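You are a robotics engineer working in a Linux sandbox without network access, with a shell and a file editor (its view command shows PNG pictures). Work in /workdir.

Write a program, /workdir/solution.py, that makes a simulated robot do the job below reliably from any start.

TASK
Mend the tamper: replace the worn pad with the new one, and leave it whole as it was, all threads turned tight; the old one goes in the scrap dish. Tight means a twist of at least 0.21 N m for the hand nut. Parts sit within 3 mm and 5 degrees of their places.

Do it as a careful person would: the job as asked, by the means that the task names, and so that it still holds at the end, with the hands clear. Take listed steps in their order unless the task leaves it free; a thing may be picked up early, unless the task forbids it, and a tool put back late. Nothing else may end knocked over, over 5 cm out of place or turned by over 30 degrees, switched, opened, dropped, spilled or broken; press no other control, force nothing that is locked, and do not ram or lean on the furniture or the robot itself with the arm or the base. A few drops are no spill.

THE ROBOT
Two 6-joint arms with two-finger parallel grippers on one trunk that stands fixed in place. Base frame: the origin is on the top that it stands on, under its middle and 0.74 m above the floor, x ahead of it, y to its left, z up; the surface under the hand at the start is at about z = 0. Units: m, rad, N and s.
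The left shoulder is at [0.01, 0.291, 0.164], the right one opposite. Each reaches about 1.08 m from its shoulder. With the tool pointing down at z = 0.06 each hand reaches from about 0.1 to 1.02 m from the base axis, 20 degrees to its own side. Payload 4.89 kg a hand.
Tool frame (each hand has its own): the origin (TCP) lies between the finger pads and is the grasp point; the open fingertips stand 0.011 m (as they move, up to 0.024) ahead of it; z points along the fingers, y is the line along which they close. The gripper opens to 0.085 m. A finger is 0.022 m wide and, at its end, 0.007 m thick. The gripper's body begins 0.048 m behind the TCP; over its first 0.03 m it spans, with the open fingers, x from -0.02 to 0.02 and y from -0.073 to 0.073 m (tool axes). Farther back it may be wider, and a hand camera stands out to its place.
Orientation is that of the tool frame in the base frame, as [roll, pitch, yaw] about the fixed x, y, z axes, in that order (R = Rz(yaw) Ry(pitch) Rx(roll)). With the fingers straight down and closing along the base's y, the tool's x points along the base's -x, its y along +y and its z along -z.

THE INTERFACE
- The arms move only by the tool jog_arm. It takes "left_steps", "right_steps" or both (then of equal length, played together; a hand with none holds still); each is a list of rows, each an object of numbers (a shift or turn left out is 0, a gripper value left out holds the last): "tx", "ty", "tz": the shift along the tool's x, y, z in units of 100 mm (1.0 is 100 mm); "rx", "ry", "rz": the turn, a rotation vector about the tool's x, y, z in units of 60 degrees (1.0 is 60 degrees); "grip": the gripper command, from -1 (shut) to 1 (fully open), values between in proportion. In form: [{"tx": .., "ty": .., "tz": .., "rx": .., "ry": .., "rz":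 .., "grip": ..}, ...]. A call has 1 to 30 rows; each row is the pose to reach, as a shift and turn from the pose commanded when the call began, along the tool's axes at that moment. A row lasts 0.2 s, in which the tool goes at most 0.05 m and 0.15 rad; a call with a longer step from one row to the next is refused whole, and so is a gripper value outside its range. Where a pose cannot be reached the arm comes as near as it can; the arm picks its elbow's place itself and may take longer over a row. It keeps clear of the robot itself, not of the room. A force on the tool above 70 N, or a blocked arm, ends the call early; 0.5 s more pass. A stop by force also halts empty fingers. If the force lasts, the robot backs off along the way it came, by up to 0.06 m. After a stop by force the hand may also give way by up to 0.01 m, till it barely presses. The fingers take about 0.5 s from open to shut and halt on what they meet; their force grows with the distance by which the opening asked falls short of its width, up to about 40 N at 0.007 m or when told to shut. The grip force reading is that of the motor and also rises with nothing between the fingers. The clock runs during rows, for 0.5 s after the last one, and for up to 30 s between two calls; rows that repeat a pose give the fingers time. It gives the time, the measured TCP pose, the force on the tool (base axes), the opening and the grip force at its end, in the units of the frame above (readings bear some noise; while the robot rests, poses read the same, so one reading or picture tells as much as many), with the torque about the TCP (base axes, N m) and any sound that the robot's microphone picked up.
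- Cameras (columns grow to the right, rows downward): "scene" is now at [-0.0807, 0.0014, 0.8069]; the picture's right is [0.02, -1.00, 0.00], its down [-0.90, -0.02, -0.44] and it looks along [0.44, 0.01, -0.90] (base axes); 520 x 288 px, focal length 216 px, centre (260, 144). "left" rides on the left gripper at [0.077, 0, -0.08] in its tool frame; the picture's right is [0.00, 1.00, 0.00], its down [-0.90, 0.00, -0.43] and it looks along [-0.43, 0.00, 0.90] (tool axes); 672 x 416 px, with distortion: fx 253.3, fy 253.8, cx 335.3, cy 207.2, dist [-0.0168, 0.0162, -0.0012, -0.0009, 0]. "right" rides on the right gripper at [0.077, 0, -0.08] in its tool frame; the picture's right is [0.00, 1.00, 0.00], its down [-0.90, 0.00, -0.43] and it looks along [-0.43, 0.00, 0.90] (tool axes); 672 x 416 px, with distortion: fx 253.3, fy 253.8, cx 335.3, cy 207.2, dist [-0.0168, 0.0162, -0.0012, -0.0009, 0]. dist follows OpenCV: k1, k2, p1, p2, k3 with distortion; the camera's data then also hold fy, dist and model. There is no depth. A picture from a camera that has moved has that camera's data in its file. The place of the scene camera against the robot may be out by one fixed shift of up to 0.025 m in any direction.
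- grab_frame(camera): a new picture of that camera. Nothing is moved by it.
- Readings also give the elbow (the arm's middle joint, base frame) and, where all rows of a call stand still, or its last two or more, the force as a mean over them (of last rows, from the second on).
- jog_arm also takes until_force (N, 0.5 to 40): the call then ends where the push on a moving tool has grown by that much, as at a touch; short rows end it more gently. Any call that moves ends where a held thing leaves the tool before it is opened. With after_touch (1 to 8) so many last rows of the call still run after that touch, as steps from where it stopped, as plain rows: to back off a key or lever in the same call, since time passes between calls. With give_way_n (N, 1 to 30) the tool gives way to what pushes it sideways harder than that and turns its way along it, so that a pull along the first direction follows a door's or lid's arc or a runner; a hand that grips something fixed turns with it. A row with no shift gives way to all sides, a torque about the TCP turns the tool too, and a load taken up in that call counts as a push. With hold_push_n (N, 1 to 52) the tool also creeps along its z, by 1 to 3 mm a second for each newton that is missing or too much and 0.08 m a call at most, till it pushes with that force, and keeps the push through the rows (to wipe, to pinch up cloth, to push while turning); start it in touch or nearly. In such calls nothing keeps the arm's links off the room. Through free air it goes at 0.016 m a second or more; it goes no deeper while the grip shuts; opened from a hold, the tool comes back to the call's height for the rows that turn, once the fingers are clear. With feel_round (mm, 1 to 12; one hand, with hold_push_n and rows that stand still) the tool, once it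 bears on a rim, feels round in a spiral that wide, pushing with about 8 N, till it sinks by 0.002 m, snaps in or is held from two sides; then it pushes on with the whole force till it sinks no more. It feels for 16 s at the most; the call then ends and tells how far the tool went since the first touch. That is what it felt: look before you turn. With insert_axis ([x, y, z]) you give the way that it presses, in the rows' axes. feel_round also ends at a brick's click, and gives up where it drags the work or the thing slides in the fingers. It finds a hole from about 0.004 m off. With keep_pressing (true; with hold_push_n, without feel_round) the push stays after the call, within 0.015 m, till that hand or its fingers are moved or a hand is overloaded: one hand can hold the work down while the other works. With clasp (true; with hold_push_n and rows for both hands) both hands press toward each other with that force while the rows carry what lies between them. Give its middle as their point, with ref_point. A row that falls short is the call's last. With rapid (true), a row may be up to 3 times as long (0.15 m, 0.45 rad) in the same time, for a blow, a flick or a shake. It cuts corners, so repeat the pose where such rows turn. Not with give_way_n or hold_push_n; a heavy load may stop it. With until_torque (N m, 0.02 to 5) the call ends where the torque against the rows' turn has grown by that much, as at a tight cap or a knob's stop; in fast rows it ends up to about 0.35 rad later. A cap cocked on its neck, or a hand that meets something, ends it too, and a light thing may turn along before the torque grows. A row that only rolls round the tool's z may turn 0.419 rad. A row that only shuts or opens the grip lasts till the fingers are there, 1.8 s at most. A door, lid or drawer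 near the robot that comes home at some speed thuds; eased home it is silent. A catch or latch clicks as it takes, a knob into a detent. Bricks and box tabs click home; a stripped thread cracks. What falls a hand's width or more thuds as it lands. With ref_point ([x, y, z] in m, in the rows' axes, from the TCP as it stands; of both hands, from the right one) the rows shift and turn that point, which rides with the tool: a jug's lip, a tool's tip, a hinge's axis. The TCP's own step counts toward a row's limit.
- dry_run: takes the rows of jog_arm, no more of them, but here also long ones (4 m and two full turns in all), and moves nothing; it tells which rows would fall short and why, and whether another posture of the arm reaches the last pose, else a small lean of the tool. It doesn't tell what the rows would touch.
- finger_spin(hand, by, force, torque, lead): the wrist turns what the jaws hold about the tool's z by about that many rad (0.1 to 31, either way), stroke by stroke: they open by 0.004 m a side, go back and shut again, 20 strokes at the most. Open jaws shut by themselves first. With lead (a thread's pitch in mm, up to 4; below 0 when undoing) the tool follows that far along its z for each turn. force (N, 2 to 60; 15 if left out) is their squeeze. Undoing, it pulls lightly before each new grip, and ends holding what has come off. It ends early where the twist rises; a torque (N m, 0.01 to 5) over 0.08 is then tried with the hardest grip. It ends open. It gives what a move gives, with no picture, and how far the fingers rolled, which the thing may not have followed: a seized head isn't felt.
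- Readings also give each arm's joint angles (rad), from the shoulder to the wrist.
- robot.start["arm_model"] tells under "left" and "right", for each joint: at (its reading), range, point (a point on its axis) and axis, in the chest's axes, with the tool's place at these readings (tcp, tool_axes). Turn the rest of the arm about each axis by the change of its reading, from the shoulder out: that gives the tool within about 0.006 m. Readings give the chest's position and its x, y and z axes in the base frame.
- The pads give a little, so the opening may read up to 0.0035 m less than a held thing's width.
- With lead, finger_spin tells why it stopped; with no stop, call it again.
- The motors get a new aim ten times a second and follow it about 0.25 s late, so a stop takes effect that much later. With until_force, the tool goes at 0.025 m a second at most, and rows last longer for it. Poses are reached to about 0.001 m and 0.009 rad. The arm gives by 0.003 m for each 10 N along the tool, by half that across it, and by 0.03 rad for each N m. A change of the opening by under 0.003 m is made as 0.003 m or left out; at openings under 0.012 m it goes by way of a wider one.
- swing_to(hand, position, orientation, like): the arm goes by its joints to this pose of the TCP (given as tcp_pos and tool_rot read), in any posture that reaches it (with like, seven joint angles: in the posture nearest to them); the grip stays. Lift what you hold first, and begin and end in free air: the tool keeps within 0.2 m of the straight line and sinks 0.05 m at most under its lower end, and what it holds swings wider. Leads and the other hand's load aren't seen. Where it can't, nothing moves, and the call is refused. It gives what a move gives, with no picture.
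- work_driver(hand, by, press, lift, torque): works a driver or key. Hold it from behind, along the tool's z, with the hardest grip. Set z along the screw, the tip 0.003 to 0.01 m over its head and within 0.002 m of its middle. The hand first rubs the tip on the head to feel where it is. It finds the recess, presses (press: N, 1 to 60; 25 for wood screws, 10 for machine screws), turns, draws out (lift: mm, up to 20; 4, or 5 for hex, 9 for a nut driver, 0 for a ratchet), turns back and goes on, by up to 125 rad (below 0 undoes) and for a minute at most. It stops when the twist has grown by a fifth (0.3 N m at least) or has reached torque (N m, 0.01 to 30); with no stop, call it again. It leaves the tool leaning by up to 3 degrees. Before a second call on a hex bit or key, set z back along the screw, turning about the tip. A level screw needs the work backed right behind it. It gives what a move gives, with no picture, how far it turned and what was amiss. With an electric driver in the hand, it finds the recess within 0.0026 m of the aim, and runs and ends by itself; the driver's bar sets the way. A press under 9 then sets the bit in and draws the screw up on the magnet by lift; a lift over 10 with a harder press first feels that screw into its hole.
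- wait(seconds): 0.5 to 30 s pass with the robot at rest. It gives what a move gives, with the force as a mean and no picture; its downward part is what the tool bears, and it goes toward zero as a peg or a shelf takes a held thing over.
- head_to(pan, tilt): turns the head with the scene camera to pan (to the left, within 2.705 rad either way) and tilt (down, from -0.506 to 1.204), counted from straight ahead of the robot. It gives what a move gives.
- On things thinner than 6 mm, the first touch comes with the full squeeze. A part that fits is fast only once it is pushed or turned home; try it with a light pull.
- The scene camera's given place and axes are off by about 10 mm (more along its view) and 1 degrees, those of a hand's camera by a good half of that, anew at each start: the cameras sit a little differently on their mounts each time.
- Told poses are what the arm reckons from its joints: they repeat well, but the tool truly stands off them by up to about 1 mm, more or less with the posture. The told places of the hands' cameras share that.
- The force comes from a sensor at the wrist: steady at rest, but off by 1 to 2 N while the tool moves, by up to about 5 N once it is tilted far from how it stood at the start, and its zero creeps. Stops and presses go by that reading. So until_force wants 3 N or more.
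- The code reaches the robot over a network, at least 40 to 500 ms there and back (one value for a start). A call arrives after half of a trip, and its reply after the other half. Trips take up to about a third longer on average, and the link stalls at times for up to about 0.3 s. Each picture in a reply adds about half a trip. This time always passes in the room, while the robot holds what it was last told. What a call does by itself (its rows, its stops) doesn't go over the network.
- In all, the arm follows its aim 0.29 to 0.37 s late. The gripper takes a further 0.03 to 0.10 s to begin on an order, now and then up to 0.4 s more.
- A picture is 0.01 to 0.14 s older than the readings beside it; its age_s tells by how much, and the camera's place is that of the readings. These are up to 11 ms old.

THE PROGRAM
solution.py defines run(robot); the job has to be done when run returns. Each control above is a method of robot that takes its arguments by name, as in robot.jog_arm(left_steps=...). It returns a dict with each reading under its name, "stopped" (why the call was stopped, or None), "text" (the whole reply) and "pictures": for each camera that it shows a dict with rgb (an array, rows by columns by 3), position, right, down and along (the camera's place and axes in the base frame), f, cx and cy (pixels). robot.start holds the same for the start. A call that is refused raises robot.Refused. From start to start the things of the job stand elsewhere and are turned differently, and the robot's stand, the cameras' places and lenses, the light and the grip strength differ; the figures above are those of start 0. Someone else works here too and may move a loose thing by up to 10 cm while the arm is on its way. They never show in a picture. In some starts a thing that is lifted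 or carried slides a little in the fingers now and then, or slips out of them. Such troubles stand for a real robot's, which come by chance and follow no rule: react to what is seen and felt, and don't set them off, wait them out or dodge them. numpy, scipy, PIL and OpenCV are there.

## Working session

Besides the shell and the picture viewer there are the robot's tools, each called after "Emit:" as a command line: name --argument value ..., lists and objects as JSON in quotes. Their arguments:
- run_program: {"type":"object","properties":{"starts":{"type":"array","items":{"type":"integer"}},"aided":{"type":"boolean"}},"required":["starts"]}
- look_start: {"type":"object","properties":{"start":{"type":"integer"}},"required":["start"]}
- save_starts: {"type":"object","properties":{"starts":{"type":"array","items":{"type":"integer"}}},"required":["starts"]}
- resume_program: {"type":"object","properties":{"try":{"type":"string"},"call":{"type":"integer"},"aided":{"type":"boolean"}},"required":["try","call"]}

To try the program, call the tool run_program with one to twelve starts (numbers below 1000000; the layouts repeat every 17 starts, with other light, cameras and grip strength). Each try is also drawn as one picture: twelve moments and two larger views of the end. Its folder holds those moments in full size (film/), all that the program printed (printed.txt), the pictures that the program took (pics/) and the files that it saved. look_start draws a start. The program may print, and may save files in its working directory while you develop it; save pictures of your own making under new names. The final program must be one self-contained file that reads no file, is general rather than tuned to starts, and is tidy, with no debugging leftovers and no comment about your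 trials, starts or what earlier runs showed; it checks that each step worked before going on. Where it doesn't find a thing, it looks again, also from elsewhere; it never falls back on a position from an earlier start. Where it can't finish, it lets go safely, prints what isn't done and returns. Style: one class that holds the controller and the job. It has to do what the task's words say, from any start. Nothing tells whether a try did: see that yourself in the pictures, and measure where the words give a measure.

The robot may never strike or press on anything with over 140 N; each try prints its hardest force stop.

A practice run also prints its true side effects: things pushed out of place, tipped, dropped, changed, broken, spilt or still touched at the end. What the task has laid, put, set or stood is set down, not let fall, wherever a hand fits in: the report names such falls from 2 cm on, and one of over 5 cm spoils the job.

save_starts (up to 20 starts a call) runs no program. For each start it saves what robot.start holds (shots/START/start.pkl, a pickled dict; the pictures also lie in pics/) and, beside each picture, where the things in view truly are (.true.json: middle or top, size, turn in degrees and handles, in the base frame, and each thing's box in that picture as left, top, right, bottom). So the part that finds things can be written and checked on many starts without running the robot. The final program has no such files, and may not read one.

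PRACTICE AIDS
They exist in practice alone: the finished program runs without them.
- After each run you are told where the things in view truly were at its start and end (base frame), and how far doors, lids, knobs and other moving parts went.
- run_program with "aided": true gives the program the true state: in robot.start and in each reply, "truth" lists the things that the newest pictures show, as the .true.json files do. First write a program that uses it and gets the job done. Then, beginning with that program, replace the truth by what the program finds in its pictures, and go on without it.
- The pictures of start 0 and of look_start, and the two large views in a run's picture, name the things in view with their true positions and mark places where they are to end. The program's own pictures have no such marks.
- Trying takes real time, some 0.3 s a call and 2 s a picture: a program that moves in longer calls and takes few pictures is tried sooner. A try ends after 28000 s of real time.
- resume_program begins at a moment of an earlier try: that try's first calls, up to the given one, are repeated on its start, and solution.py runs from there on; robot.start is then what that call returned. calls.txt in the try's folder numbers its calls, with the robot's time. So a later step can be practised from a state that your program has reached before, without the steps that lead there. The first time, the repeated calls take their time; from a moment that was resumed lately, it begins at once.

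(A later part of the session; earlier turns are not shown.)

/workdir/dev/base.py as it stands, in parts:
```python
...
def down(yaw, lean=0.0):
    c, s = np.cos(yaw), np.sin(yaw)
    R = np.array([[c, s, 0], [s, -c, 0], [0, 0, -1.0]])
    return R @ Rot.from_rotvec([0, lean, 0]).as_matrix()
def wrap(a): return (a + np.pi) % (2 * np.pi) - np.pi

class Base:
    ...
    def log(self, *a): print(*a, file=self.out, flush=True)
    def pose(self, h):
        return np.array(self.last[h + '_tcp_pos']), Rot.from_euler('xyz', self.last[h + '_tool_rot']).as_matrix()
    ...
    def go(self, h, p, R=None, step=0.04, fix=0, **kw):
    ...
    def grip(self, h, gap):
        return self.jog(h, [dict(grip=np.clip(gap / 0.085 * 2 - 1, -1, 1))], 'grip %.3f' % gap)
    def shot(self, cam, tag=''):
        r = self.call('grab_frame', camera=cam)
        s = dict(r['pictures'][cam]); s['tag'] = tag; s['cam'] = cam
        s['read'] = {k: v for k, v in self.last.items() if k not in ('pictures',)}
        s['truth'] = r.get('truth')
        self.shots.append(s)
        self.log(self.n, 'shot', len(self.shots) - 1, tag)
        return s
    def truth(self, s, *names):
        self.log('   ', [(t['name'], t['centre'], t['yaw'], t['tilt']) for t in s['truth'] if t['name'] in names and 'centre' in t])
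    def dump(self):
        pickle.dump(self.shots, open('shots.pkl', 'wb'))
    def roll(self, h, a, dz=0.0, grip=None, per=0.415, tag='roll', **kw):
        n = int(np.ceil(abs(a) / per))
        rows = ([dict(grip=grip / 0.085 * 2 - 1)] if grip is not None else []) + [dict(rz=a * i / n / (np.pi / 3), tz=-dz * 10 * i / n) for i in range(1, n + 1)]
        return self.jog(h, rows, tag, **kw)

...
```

```bash
cd /workdir; d=runs/008_start0; f() { sed 's/, / /g; s/stopped in row/STOP/; s/the force on the tool changed.*//' $d/log.txt | awk -v a=$1 -v b=$2 '($1+0>=a && $1+0<=b && $1 ~ /^[0-9]+$/)' | cut -c1-165; }; f 82 106 | grep "0.01\]" ; echo; f 288 296; echo; f 325 337; echo;  f 414 422; f 463 476; grep -A40 "^420" $d/log.txt | grep -vE "^(right|chest|head)" | head -20 | cut -c1-250; grep " shot " $d/log.txt | awk '{$1="";$2="";printf "%s;", $0}'
```

```text
82 182.5 go [0.11 0.2  0.17] [0.1105 0.1992 0.1701] [-3.138 0.0 2.651] F [0.7 -0.6 0.6] T [0.08 0.06 -0.01] 0.0 32.2 
83 183.9 go [0.11 0.2  0.03] [0.1099 0.2002 0.0828] [-3.142 -0.002 2.653] F [-0.3 0.3 0.3] T [-0.06 -0.05 -0.01] 0.0 32.6 
84 184.9 go [0.11 0.2  0.01] [0.1098 0.2002 0.0828] [-3.142 -0.002 2.653] F [0.2 0.5 0.3] T [-0.08 0.02 -0.01] 0.0 31.9 
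85 185.9 go [0.11 0.2  0.03] [0.1098 0.2002 0.0828] [-3.142 -0.002 2.653] F [0.1 0.5 0.3] T [-0.08 0.03 -0.01] 0.0 32.0 
87 188.2 go [0.11 0.2  0.03] [0.1098 0.2002 0.0828] [-3.142 -0.002 2.653] F [-0.1 0.3 0.2] T [-0.07 -0.02 -0.01] 0.014 0.0 
89 190.2 go [0.11 0.2  0.01] [0.1098 0.2002 0.0828] [-3.142 -0.002 2.653] F [-0.1 0.4 0.4] T [-0.07 -0.01 -0.02] 0.014 0.1 
90 191.2 go [0.11 0.2  0.03] [0.1098 0.2002 0.0828] [-3.142 -0.002 2.653] F [0.0 0.2 0.5] T [-0.05 0.0 -0.01] 0.014 0.1 
93 194.5 go [0.11 0.2  0.03] [0.1098 0.2002 0.0828] [-3.142 -0.002 2.653] F [-0.2 0.6 0.5] T [-0.09 -0.03 -0.01] 0.022 0.1 
94 195.5 go [0.11 0.2  0.01] [0.1098 0.2002 0.0828] [-3.142 -0.002 2.653] F [-0.3 0.5 0.4] T [-0.09 -0.04 -0.02] 0.022 0.0 
95 196.5 go [0.11 0.2  0.03] [0.1098 0.2002 0.0828] [-3.142 -0.002 2.653] F [-0.1 0.5 0.4] T [-0.08 -0.01 -0.01] 0.022 0.1 
96 197.7 grip 0.030 [0.1098 0.2002 0.0828] [-3.142 -0.002 2.653] F [0.0 0.6 0.0] T [-0.1 -0.01 -0.01] 0.03 0.0 
97 198.8 go [0.11 0.2  0.03] [0.1098 0.2002 0.0828] [-3.142 -0.002 2.653] F [-0.2 0.1 0.4] T [-0.04 -0.03 -0.01] 0.03 0.0 
99 200.8 go [0.11 0.2  0.01] [0.1098 0.2002 0.0828] [-3.142 -0.002 2.653] F [-0.5 0.7 0.3] T [-0.12 -0.06 -0.01] 0.03 0.2 
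101 203.0 grip 0.045 [0.1098 0.2002 0.0828] [-3.142 -0.002 2.653] F [-0.2 0.4 0.2] T [-0.07 -0.02 -0.01] 0.0448 0.0 
102 204.0 go [0.11 0.2  0.03] [0.1098 0.2002 0.0828] [-3.142 -0.002 2.653] F [-0.6 0.5 0.2] T [-0.09 -0.08 -0.01] 0.0448 0.1 
103 205.0 go [0.11 0.2  0.03] [0.1098 0.2002 0.0828] [-3.142 -0.002 2.653] F [-0.2 0.4 0.2] T [-0.09 -0.02 -0.01] 0.0448 0.0 
104 206.0 go [0.11 0.2  0.01] [0.1098 0.2002 0.0828] [-3.142 -0.002 2.653] F [0.0 0.8 0.5] T [-0.13 0.0 -0.01] 0.0448 0.1 
105 207.0 go [0.11 0.2  0.03] [0.1098 0.2002 0.0828] [-3.142 -0.002 2.653] F [-0.1 0.2 0.0] T [-0.04 -0.02 -0.01] 0.0448 0.0 

288 407.8 go [0.1803 0.0781 0.19  ] [0.181 0.0779 0.1909] [-3.138 -0.003 1.049] F [-0.1 0.0 -1.3] T [0.02 -0.03 -0.02] 0.03 39.0 
289 shot 44 lift guide bar
290 409.4 go [0.2671 0.0284 0.19  ] [0.2682 0.0289 0.1896] [-3.138 -0.003 1.049] F [-1.0 0.5 -0.4] T [-0.07 -0.15 0.02] 0.03 39.4 
291 410.7 go [0.2671 0.0284 0.148 ] [0.2668 0.0285 0.147] [-3.138 -0.003 1.049] F [0.2 0.3 -0.7] T [-0.07 0.04 0.01] 0.03 39.3 
292 411.7 go [0.2671 0.0284 0.148 ] [0.2668 0.0285 0.148] [-3.138 -0.003 1.049] F [0.0 0.2 -0.8] T [-0.06 0.0 0.0] 0.03 39.6 
293 shot 45 hover guide bar
294 shot 46 hover guide bar
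295 414.6 go [0.2671 0.0284 0.072 ] [0.2671 0.0286 0.1175] [3.14 -0.003 1.051] F [0.6 -0.5 -0.4] T [0.03 -0.03 0.04] 0.03 39.5 STOP 2 (left hand): 
296 415.8 grip 0.050 [0.2662 0.0286 0.1175] [-3.136 0.002 1.051] F [0.3 0.4 -0.5] T [-0.06 0.03 0.0] 0.05 0.1 

325 449.4 go [0.3339 0.1457 0.19  ] [0.334 0.1457 0.1901] [3.14 0.0 2.614] F [-0.7 0.8 0.0] T [-0.12 -0.1 -0.02] 0.0396 0.0 
326 451.6 go [0.455 0.375 0.19 ] [0.456 0.3741 0.1908] [3.136 -0.004 3.136] F [-0.1 0.4 0.5] T [-0.07 -0.04 0.03] 0.0396 0.1 
327 shot 56 spacer on table
328 453.2 go [0.455 0.375 0.08 ] [0.4545 0.3741 0.0803] [-3.141 -0.004 -3.138] F [0.6 0.5 0.0] T [-0.08 0.08 -0.01] 0.0396 0.0 
329 shot 57 spacer on table
330 454.9 go [0.4545 0.3741 0.19  ] [0.4544 0.3747 0.1902] [-3.141 -0.002 -3.138] F [0.5 0.3 -0.3] T [-0.04 0.07 -0.01] 0.0396 0.0 
331 456.1 go [0.385 0.375 0.19 ] [0.386 0.3745 0.1899] [-3.141 0.002 -3.138] F [0.7 -0.1 0.5] T [0.02 0.1 -0.01] 0.0396 0.1 
332 457.2 grip 0.040 [0.3862 0.3744 0.1898] [3.141 -0.002 -3.138] F [1.2 0.2 0.3] T [-0.02 0.16 -0.01] 0.0396 0.1 
333 458.8 go [0.385 0.375 0.063] [0.3843 0.3745 0.0629] [3.141 -0.003 -3.14] F [0.7 0.1 0.9] T [0.0 0.11 0.02] 0.0396 0.0 
334 459.8 go [0.385 0.375 0.063] [0.3861 0.3756 0.063] [3.141 -0.002 -3.138] F [0.5 -0.3 0.4] T [0.05 0.06 0.01] 0.0396 0.0 
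335 shot 58 pre spacer
336 461.3 go [0.385 0.375 0.028] [0.3842 0.3745 0.0285] [3.141 -0.003 -3.14] F [0.6 0.4 1.3] T [-0.04 0.08 0.0] 0.0396 0.1 
337 462.7 grip 0.000 [0.3841 0.3744 0.0284] [3.141 -0.002 -3.14] F [0.2 0.1 1.3] T [0.01 0.01 0.0] 0.0 32.4 

414 597.9 do up [0.3335 0.1456 0.1277] [-3.142 0.0 2.077] F [0.4 0.1 0.0] T [0.03 0.07 -0.12] 0.0292 39.8 STOP 20 (left hand): the torque grew by the amount asked; t
415 shot 81 nut snug
416 599.3 wait [0.3335 0.1456 0.1277] [3.142 0.0 2.084] F [-0.2 0.1 0.2] T [0.2 -0.12 -0.01] 0.0292 39.9 
417 600.5 wait [0.3335 0.1456 0.1277] [-3.14 0.0 2.084] F [-0.4 -1.0 0.1] T [0.07 -0.07 -0.06] 0.0292 39.7 
418 601.6 wait [0.3335 0.1456 0.1277] [-3.14 0.0 2.084] F [-1.5 0.2 1.3] T [0.11 -0.23 -0.05] 0.0292 40.2 
419 603.3 back [0.3336 0.1456 0.1276] [-3.139 0.0 2.707] F [-0.2 -0.4 0.3] T [0.05 -0.05 0.0] 0.04 0.1 
421 shot 82 nut tight
422 617.9 go [0.3336 0.1454 0.19  ] [0.3334 0.1457 0.1898] [3.14 0.0 2.152] F [0.5 0.4 0.7] T [-0.06 0.05 -0.02] 0.0436 0.1 
463 729.6 do up [0.1999 -0.0892 0.1256] [-3.138 -0.004 -0.03] F [0.6 0.2 0.9] T [0.12 0.05 -0.07] 0.0296 40.1 STOP 29 (left hand): the torque grew by the amount aske
464 shot 92 nut snug
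465 731.0 wait [0.1999 -0.0891 0.1256] [-3.14 -0.002 -0.016] F [-0.2 -0.1 1.2] T [0.18 0.06 -0.03] 0.0296 40.2 
466 732.2 wait [0.1999 -0.0891 0.1256] [3.142 -0.004 -0.014] F [-0.2 0.2 0.6] T [0.1 0.03 -0.03] 0.0296 39.4 
467 733.3 wait [0.1999 -0.0891 0.1256] [3.142 -0.004 -0.014] F [0.0 0.3 1.0] T [0.1 0.08 -0.02] 0.0296 39.3 
468 735.8 back [0.2 -0.0891 0.1254] [3.136 0.003 2.094] F [0.7 0.3 -0.2] T [-0.05 0.11 -0.01] 0.0404 0.1 
469 737.0 grip 0.000 [0.1997 -0.0892 0.1255] [3.138 0.001 2.094] F [-0.5 0.1 1.0] T [-0.06 0.17 0.01] 0.0296 39.7 
470 742.1 tighten [0.1997 -0.0893 0.1255] [3.14 0.004 1.731] F [0.1 0.6 0.5] T [-0.09 0.0 -0.08] 0.0288 39.8 STOP 20 (left hand): the torque grew by the amount asked
471 743.3 wait [0.1997 -0.0893 0.1255] [3.14 0.003 1.735] F [-0.4 0.7 0.4] T [-0.11 -0.05 -0.03] 0.0288 40.0 
472 744.4 wait [0.1997 -0.0893 0.1255] [3.14 0.003 1.735] F [0.0 0.8 -0.1] T [-0.14 -0.02 -0.03] 0.0288 39.4 
473 745.6 wait [0.1997 -0.0893 0.1255] [3.14 0.003 1.735] F [0.0 0.8 0.6] T [-0.09 -0.01 -0.04] 0.0288 39.5 
474 746.8 grip 0.040 [0.1997 -0.0893 0.1254] [3.14 0.003 1.735] F [-0.2 0.8 0.2] T [-0.12 -0.02 0.0] 0.0396 0.1 
475 shot 93 nut tight
476 748.4 go [ 0.1997 -0.0893  0.19  ] [0.1996 -0.089 0.1906] [3.14 0.005 1.735] F [0.6 -0.2 -0.2] T [0.03 0.08 -0.05] 0.0396 0.0 
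  0 stud topbar;  1 stud topbar;  2 pre top bar;  3 grip top bar;  4 lift top bar;  5 laid top bar;  6 stud spacer;  7 pre spacer;  8 grip spacer;  9 lift spacer;  10 laid spacer;  11 stud spacer;  12 pre spacer;  13 grip spacer;  14 lift spacer;  15 laid spacer;  16 stud guide;  17 stud guide;  18 pre guide bar;  19 grip guide bar;  20 lift guide bar;  21 laid guide bar;  22 bare;  23 bare;  24 bare;  25 overview;  26 overview;  27 overview;  28 worn;  29 pre worn pad;  30 grip worn pad;  31 lift worn pad;  32 laid worn pad;  33 empty seat;  34 far pad;  35 pre pad;  36 grip pad;  37 lift pad;  38 hover pad;  39 fitted pad;  40 new pad;  41 guide on table;  42 pre guide bar;  43 grip guide bar;  44 lift guide bar;  45 hover guide bar;  46 hover guide bar;  47 fitted guide bar;  48 spacer on table;  49 spacer on table;  50 pre spacer;  51 grip spacer;  52 lift spacer;  53 hover spacer;  54 hover spacer;  55 fitted spacer;  56 spacer on table;  57 spacer on table;  58 pre spacer;  59 grip spacer;  60 lift spacer;  61 hover spacer;  62 hover spacer;  63 fitted spacer;  64 top on table;  65 top on table;  66 pre top bar;  67 grip top bar;  68 lift top bar;  69 hover top bar;  70 hover top bar;  71 fitted top bar;  72 nut on table;  73 pre hand nut;  74 grip hand nut;  75 lift hand nut;  76 hover nut;  77 nut on stud;  78 nut;  79 nut;  80 nut;  81 nut snug;  82 nut tight;  83 nut on table;  84 pre hand nut;  85 grip hand nut;  86 lift hand nut;  87 hover nut;  88 nut on stud;  89 nut;  90 nut;  91 nut;  92 nut snug;  93 nut tight;
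```

View /workdir/runs/008_start0/film.png

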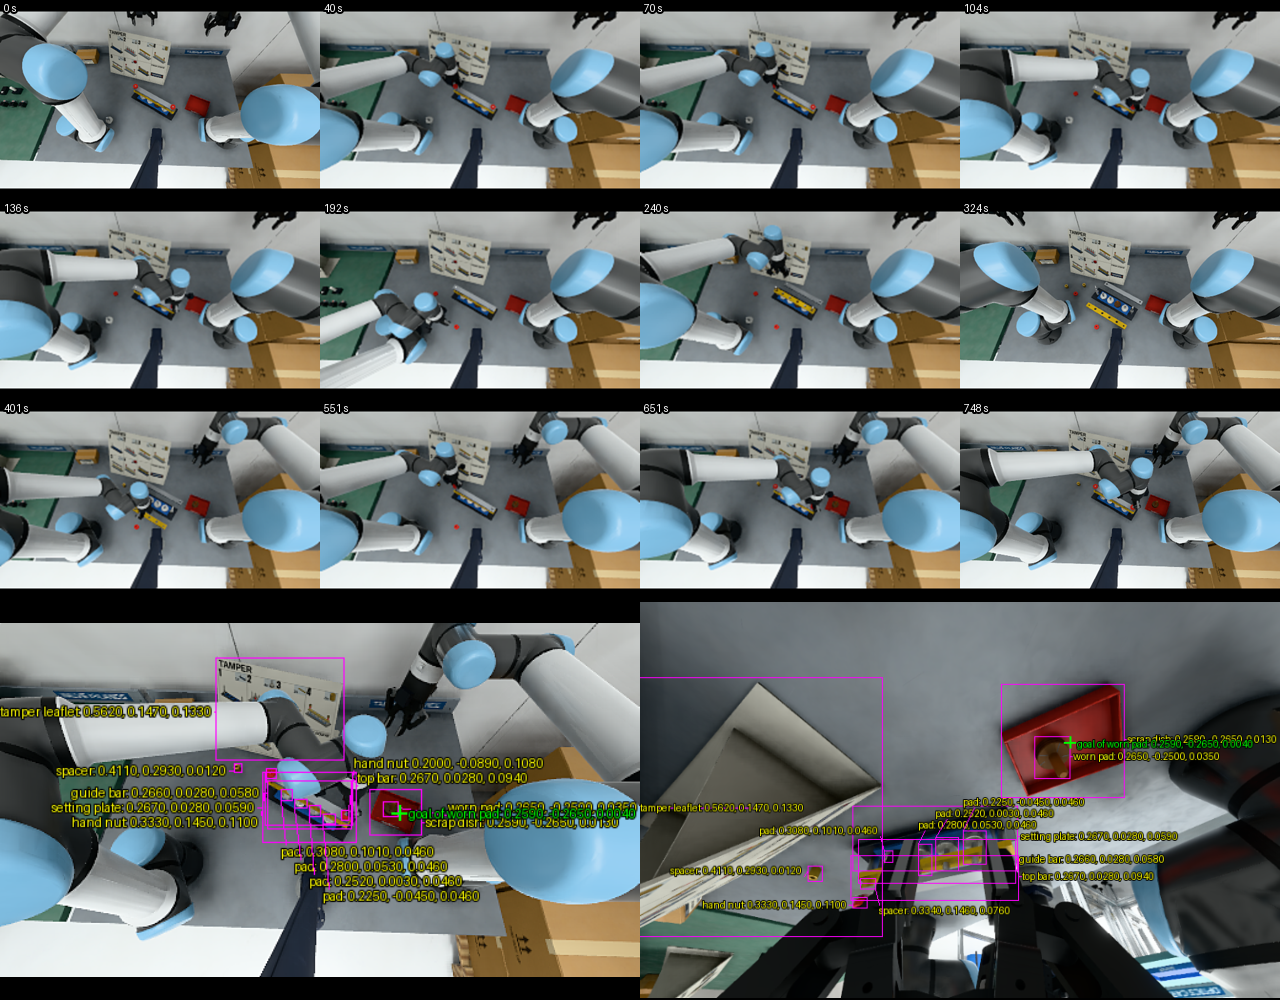

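```bash
cd /workdir; d=runs/008_start0; grep -A30 "^419" $d/log.txt | grep -vE "^(right|chest|head|left_(elb|joint))" | head -14 | cut -c1-250; cat > dev/mont.py <<'EOF'
import sys, pickle
from PIL import Image, ImageDraw
def mont(S, idx, out='v/m.png', cols=3, crop=None, scale=1):
    if isinstance(S, str): S = pickle.load(open(S, 'rb'))
    ims=[]
    for i in idx:
        s=S[i]; im=Image.fromarray(s['rgb'])
        if im.width>600: im=im.rotate(180)
        if crop: im=im.crop(crop)
        if scale!=1: im=im.resize((int(im.width*scale),int(im.height*scale)),Image.LANCZOS)
        ImageDraw.Draw(im).text((3,3),'%d %s'%(i,s.get('tag','')),fill=(0,255,0))
        ims.append(im)
    w,h=max(i.width for i in ims),max(i.height for i in ims)
    W=Image.new('RGB',(w*min(cols,len(ims)),h*((len(ims)+cols-1)//cols)))
    for i,im in enumerate(ims): W.paste(im,((i%cols)*w,(i//cols)*h))
    W.save(out)
EOF
python3 -c "
import sys,glob; sys.path.insert(0,'dev')
from mont import mont
mont('runs/008_start0/shots.pkl',[0,2,4,5,6,9,16,20,23,25,27,28,33,35,38,45,53,65],cols=3,scale=0.85)"
```

```text
419 603.3 back [0.3336, 0.1456, 0.1276] [-3.139, 0.0, 2.707] F [-0.2, -0.4, 0.3] T [0.05, -0.05, 0.0] 0.04 0.1 
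time_s: 616.3
left_tcp_pos: [0.3336, 0.1454, 0.1276]
left_tool_rot: [3.14, 0.0, 2.152]
left_wrist_force: [0.4, 0.0, 0.0]
left_mean force: [0.2, 0.31, 0.23]
left_ft_torque: [0.01, 0.05, 0.02]
left_finger_gap: 0.0436
left_finger_force: 0.1
fingers rolled: 0.227
strokes: 2
stopped: the twist at the wrist rose to the torque asked for
421 shot 82 nut tight
    [('hand nut', [0.333, 0.145, 0.11], -12.0, 0), ('hand nut', [0.1, 0.129, 0.009], -94.0, 0)]
```

View /workdir/v/m.png

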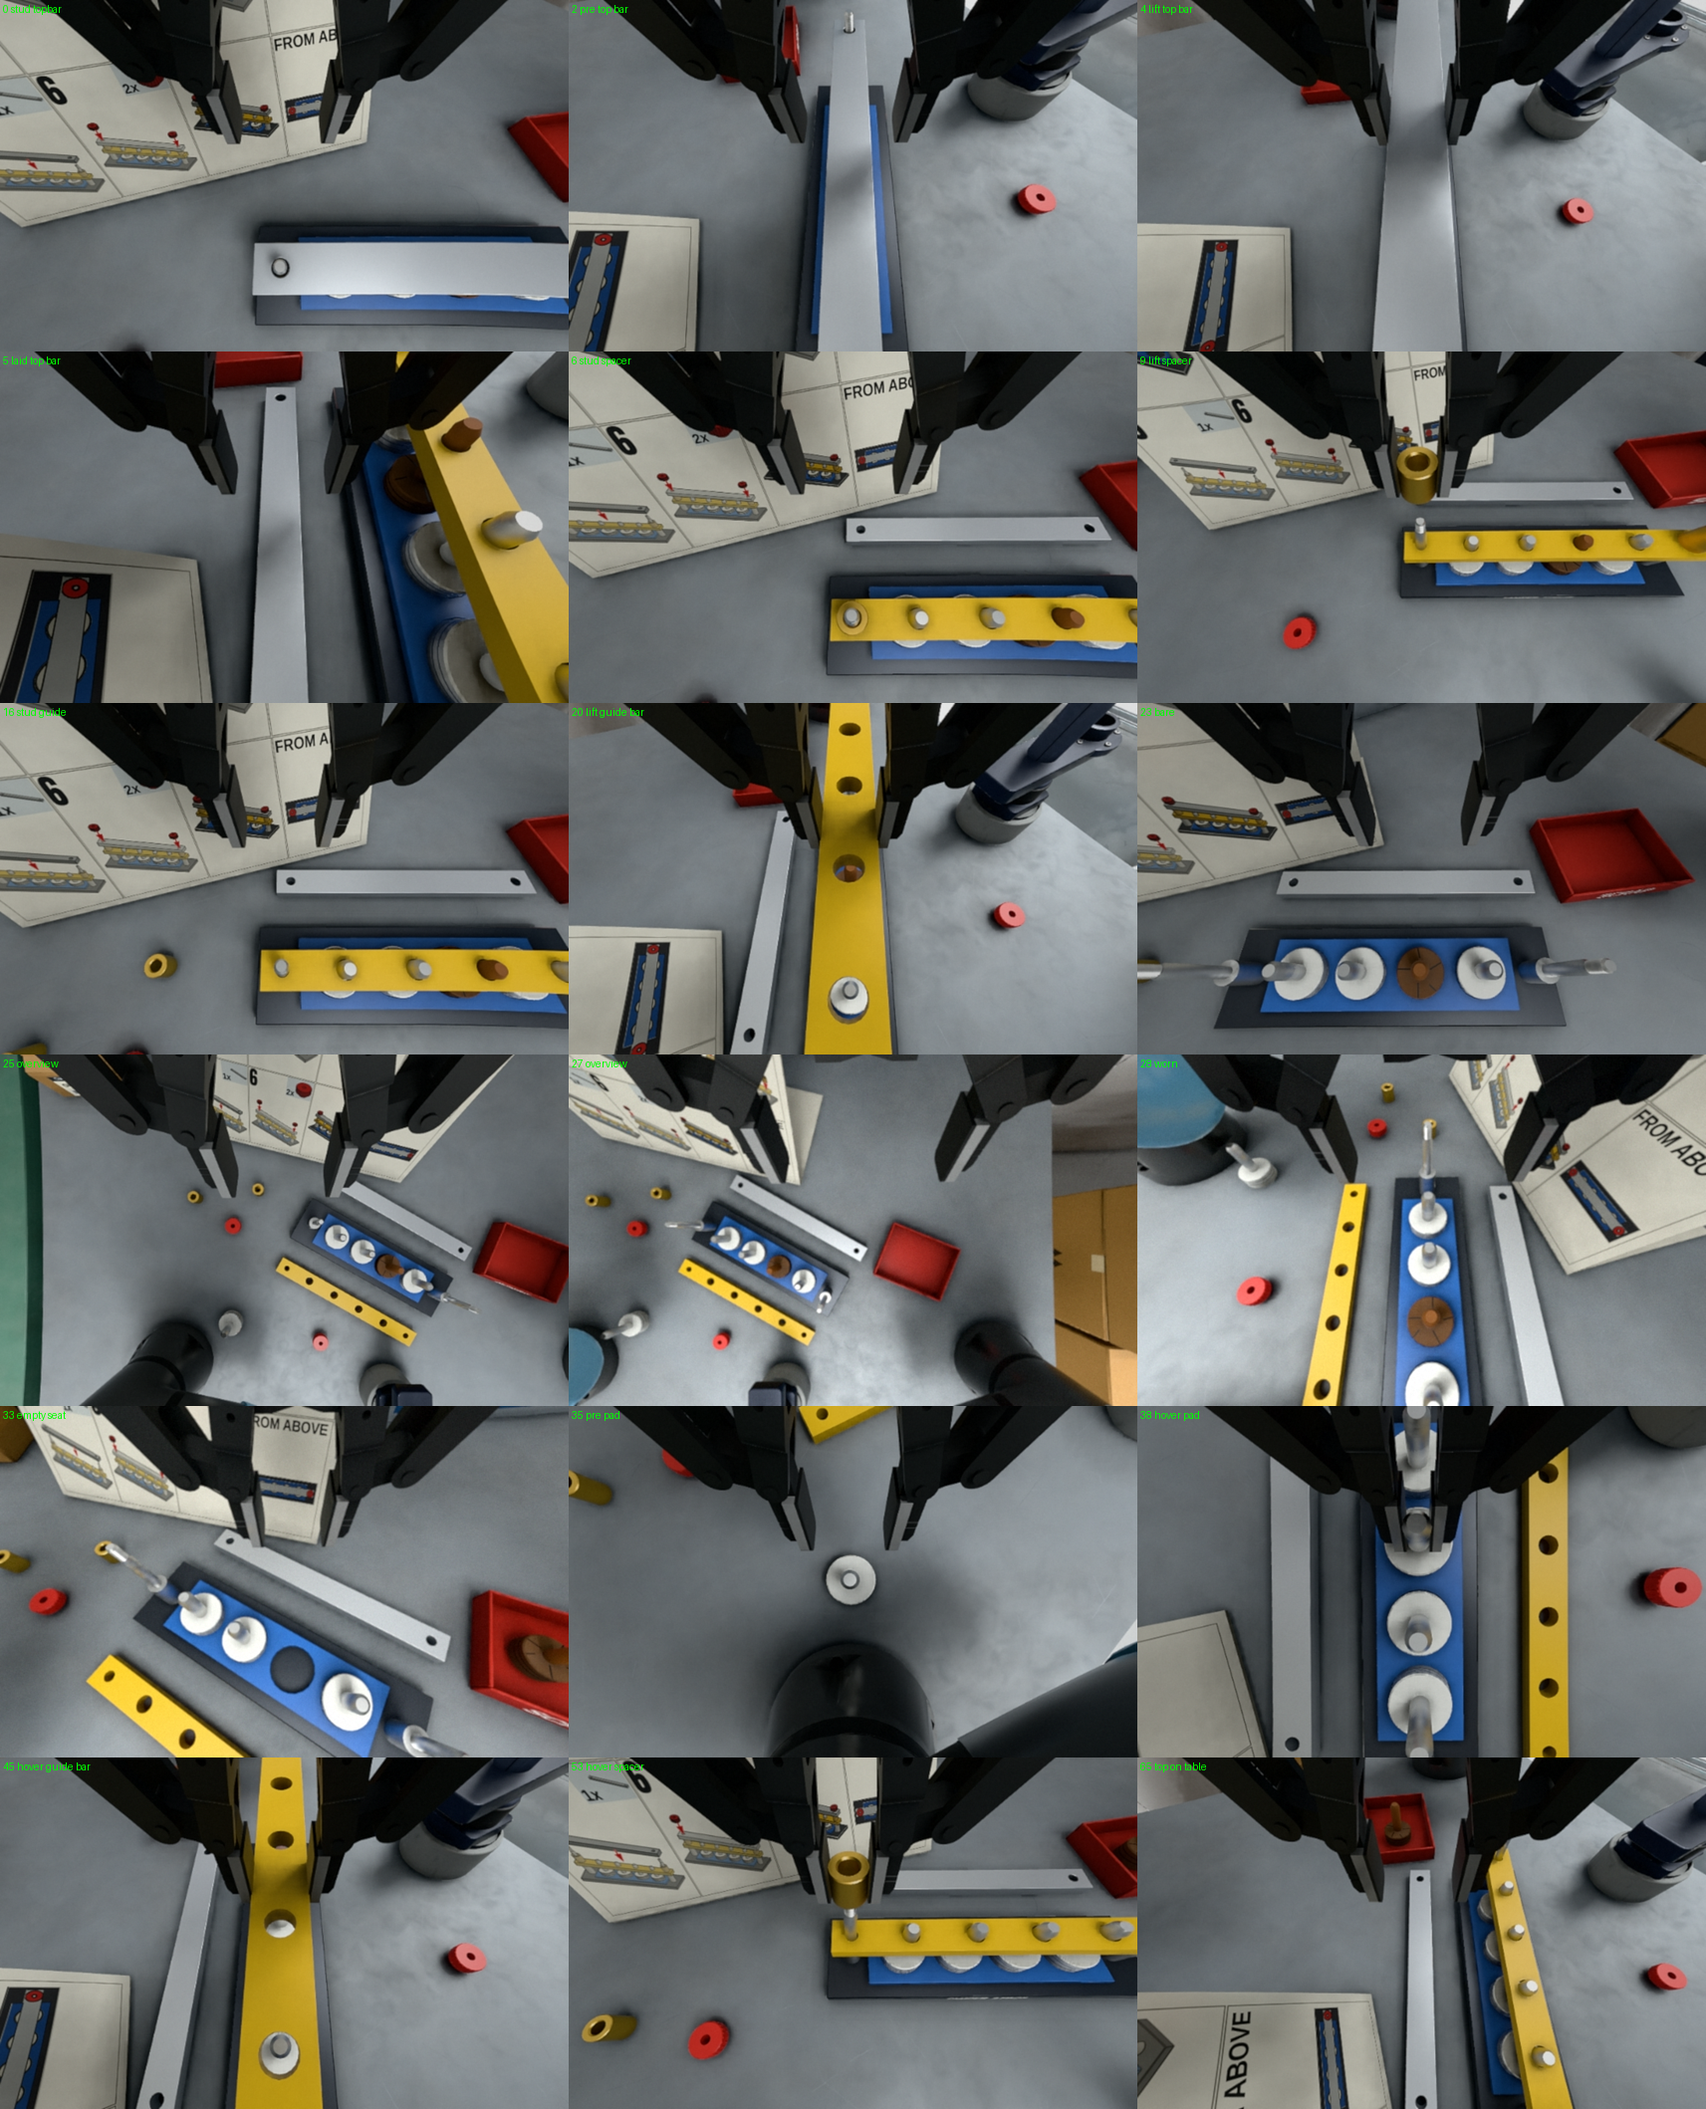

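```bash
cd /workdir; python3 -c "
import pickle
from PIL import Image
S=pickle.load(open('runs/008_start0/shots.pkl','rb'))
def c(i,box,k): 
    im=Image.fromarray(S[i]['rgb']).rotate(180).crop(box); return im.resize((im.width*k,im.height*k),Image.LANCZOS)
W=Image.new('RGB',(1600,1080))
W.paste(c(23,(0,280,200,350),8),(0,0))
W.paste(c(0,(305,290,355,340),10),(0,570))
W.paste(c(6,(308,290,358,340),10),(520,570))
W.paste(c(16,(308,288,358,338),10),(1040,570))
W.save('v/a.png')
import sys; sys.path.insert(0,'dev')
from mont import mont
mont(S,[46,69,76,77,66,67,31,30,37],cols=3,crop=(136,0,536,416),scale=1.1)
"
```

```text
(no output)
```

View /workdir/v/a.png

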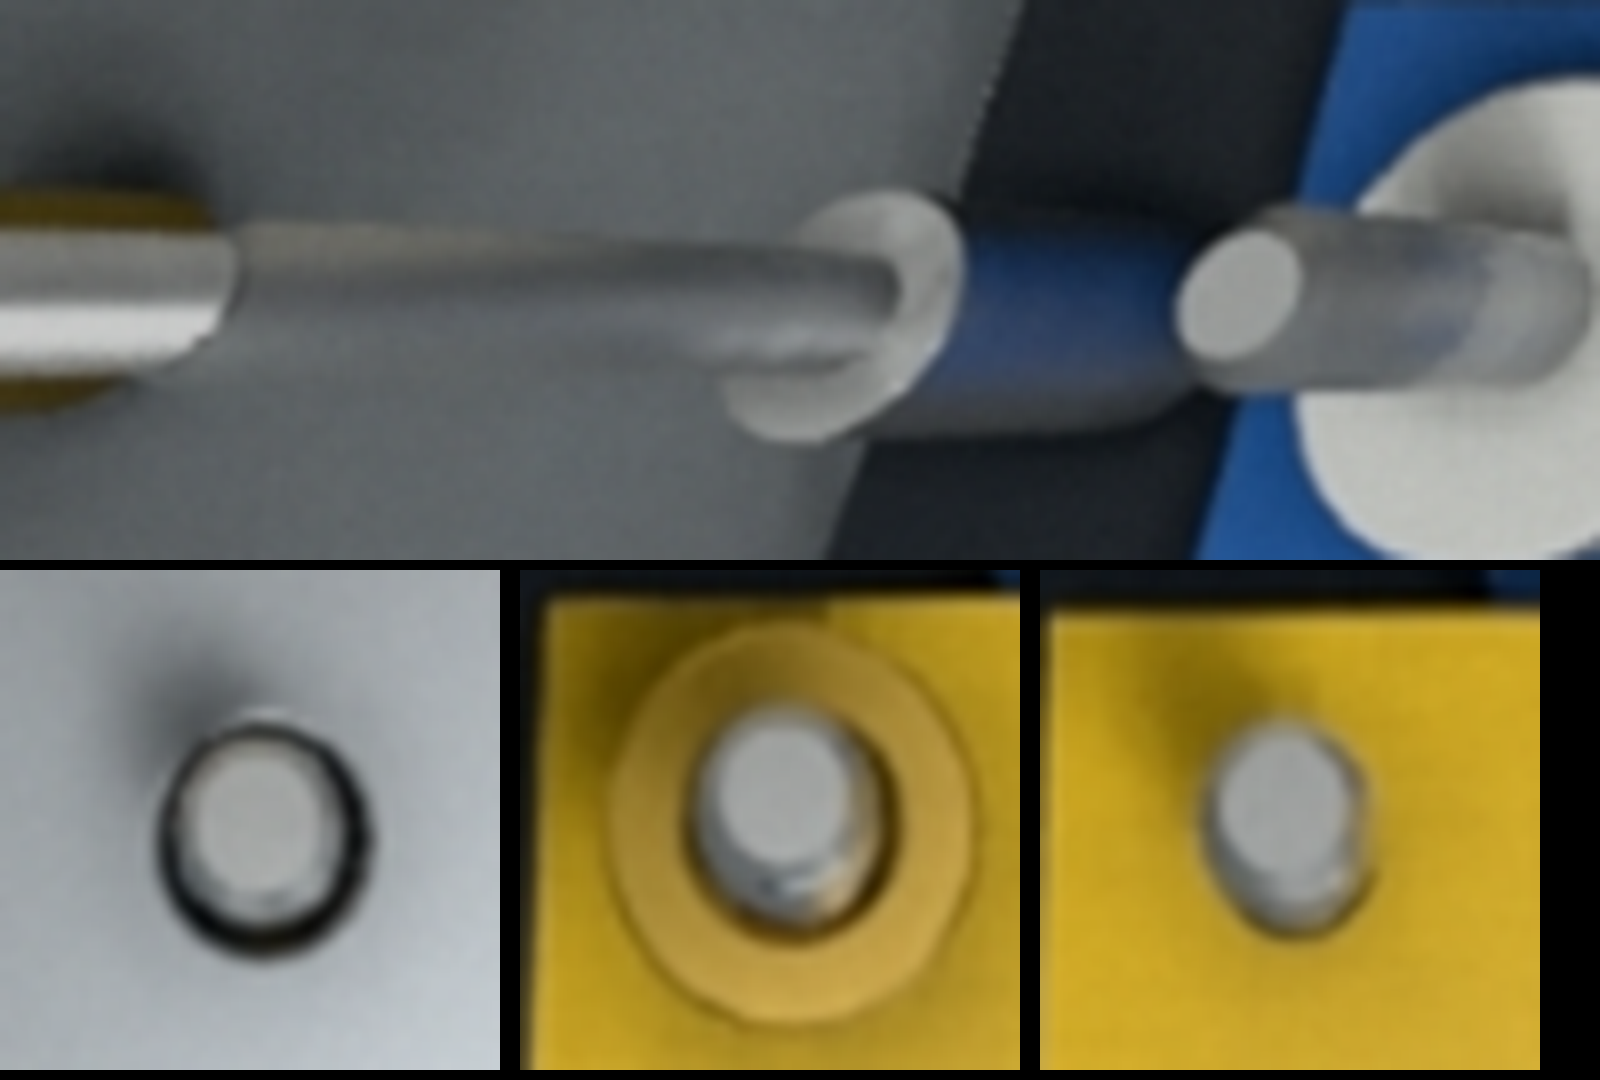

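View /workdir/v/m.png

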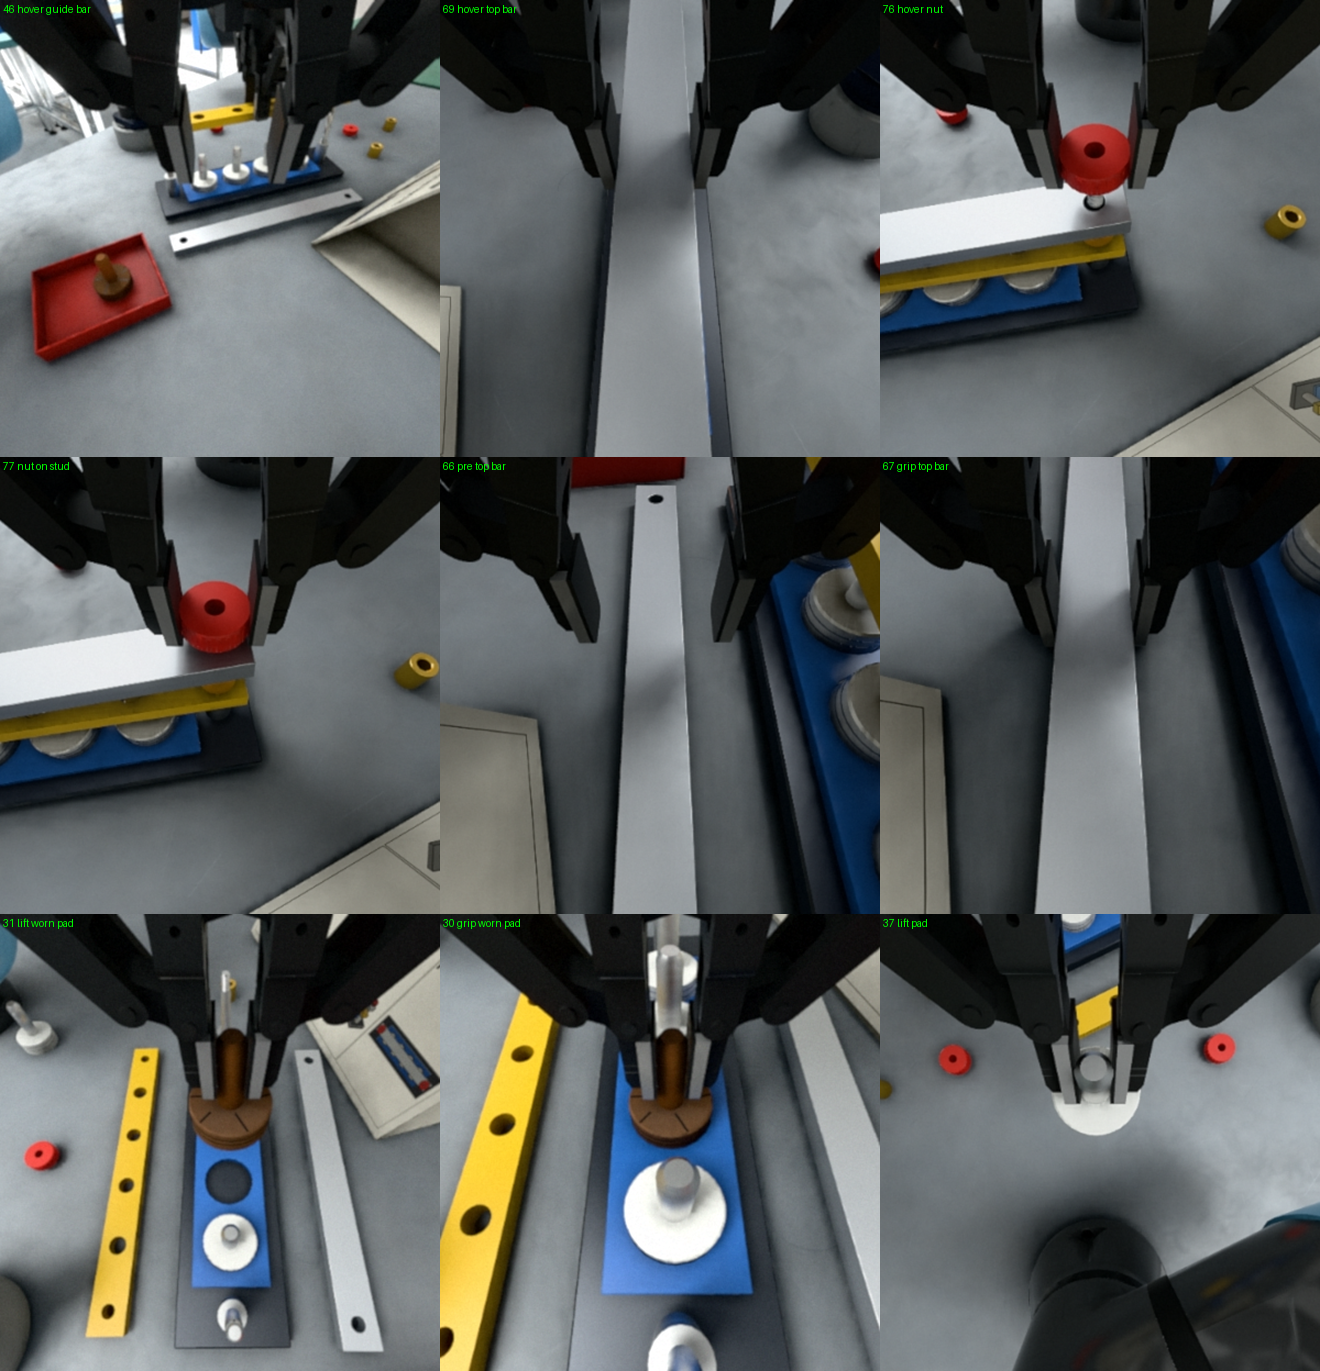

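```bash
cd /workdir
cat dev/base.py > solution.py; cat >> solution.py <<'EOF'

def run(robot):
    b = Base(robot)
    T = robot.start['truth']
    nuts = np.array([t['centre'] for t in T if t['name'] == 'hand nut'])
    c = nuts.mean(0) * [1, 1, 0]; d = nuts[1] - nuts[0]; yaw = np.arctan2(d[1], d[0])
    for h, s in (('left', 1), ('right', -1)):
        b.go(h, [0.5, 0.5 * s, 0.42], down(np.pi))
    b.shot('scene', 'parked')
    for h, s in (('right', -1), ('left', 1)):
        b.go(h, [0.42, 0.2 * s, 0.38], down(np.pi, 0.45)); b.shot(h, 'overview')
        b.go(h, c + 0.30 * Z, down(np.pi))
        q = b.last[h + '_joint angles'][6] * s
        hs = np.sort(np.clip(wrap(yaw + np.arange(4) * np.pi / 2 - np.pi + q), -2.9, 2.9))
        for z in (0.30, 0.17):
            b.go(h, c + z * Z, None)
            for t in hs:
                a = b.last[h + '_joint angles'][6] * s - t
                if abs(a) > 0.05: b.roll(h, a)
                b.shot(h, 'cal')
            hs = hs[::-1]
        if h == 'right':
            b.go(h, c + 0.30 * Z, None); b.roll(h, b.last[h + '_joint angles'][6] * s - q)
            b.go(h, [0.5, 0.5 * s, 0.42], down(np.pi))
    b.dump()
    if int(round(c[0] * 1000 + c[1] * 1000)) % 3 != 0: return
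    n = nuts[np.argmax(nuts[:, 1])] * [1, 1, 0]
    b.roll(h, b.last[h + '_joint angles'][6])
    b.go(h, n + 0.17 * Z, None); b.grip(h, 0.042); b.go(h, n + 0.128 * Z, None, fix=1); b.grip(h, 0)
    b.truth(b.shot(h), 'hand nut')
    for tq in (0.1, 0.2, 0.3):
        r = b.roll(h, -0.3, per=0.02, until_torque=tq, tag='undo %.2f' % tq)
    b.roll(h, -0.6, per=0.1)
    for tq in (0.1, 0.15, 0.2, 0.25, 0.3, 0.35, 0.4, 0.5, 0.6, 0.8):
        for k in range(3):
            r = b.roll(h, 0.6, per=0.03, until_torque=tq, tag='up %.2f' % tq)
            if r['stopped']: break
        b.log([l for l in r['text'].split('\n') if 'sound' in l or 'heard' in l], [k for k in r if not k.startswith(('left', 'right', 'chest'))])
        b.truth(b.shot(h), 'hand nut', 'setting plate')
        if not r['stopped']: break
    b.grip(h, 0.04)
EOF
```

```text
(no output)
```

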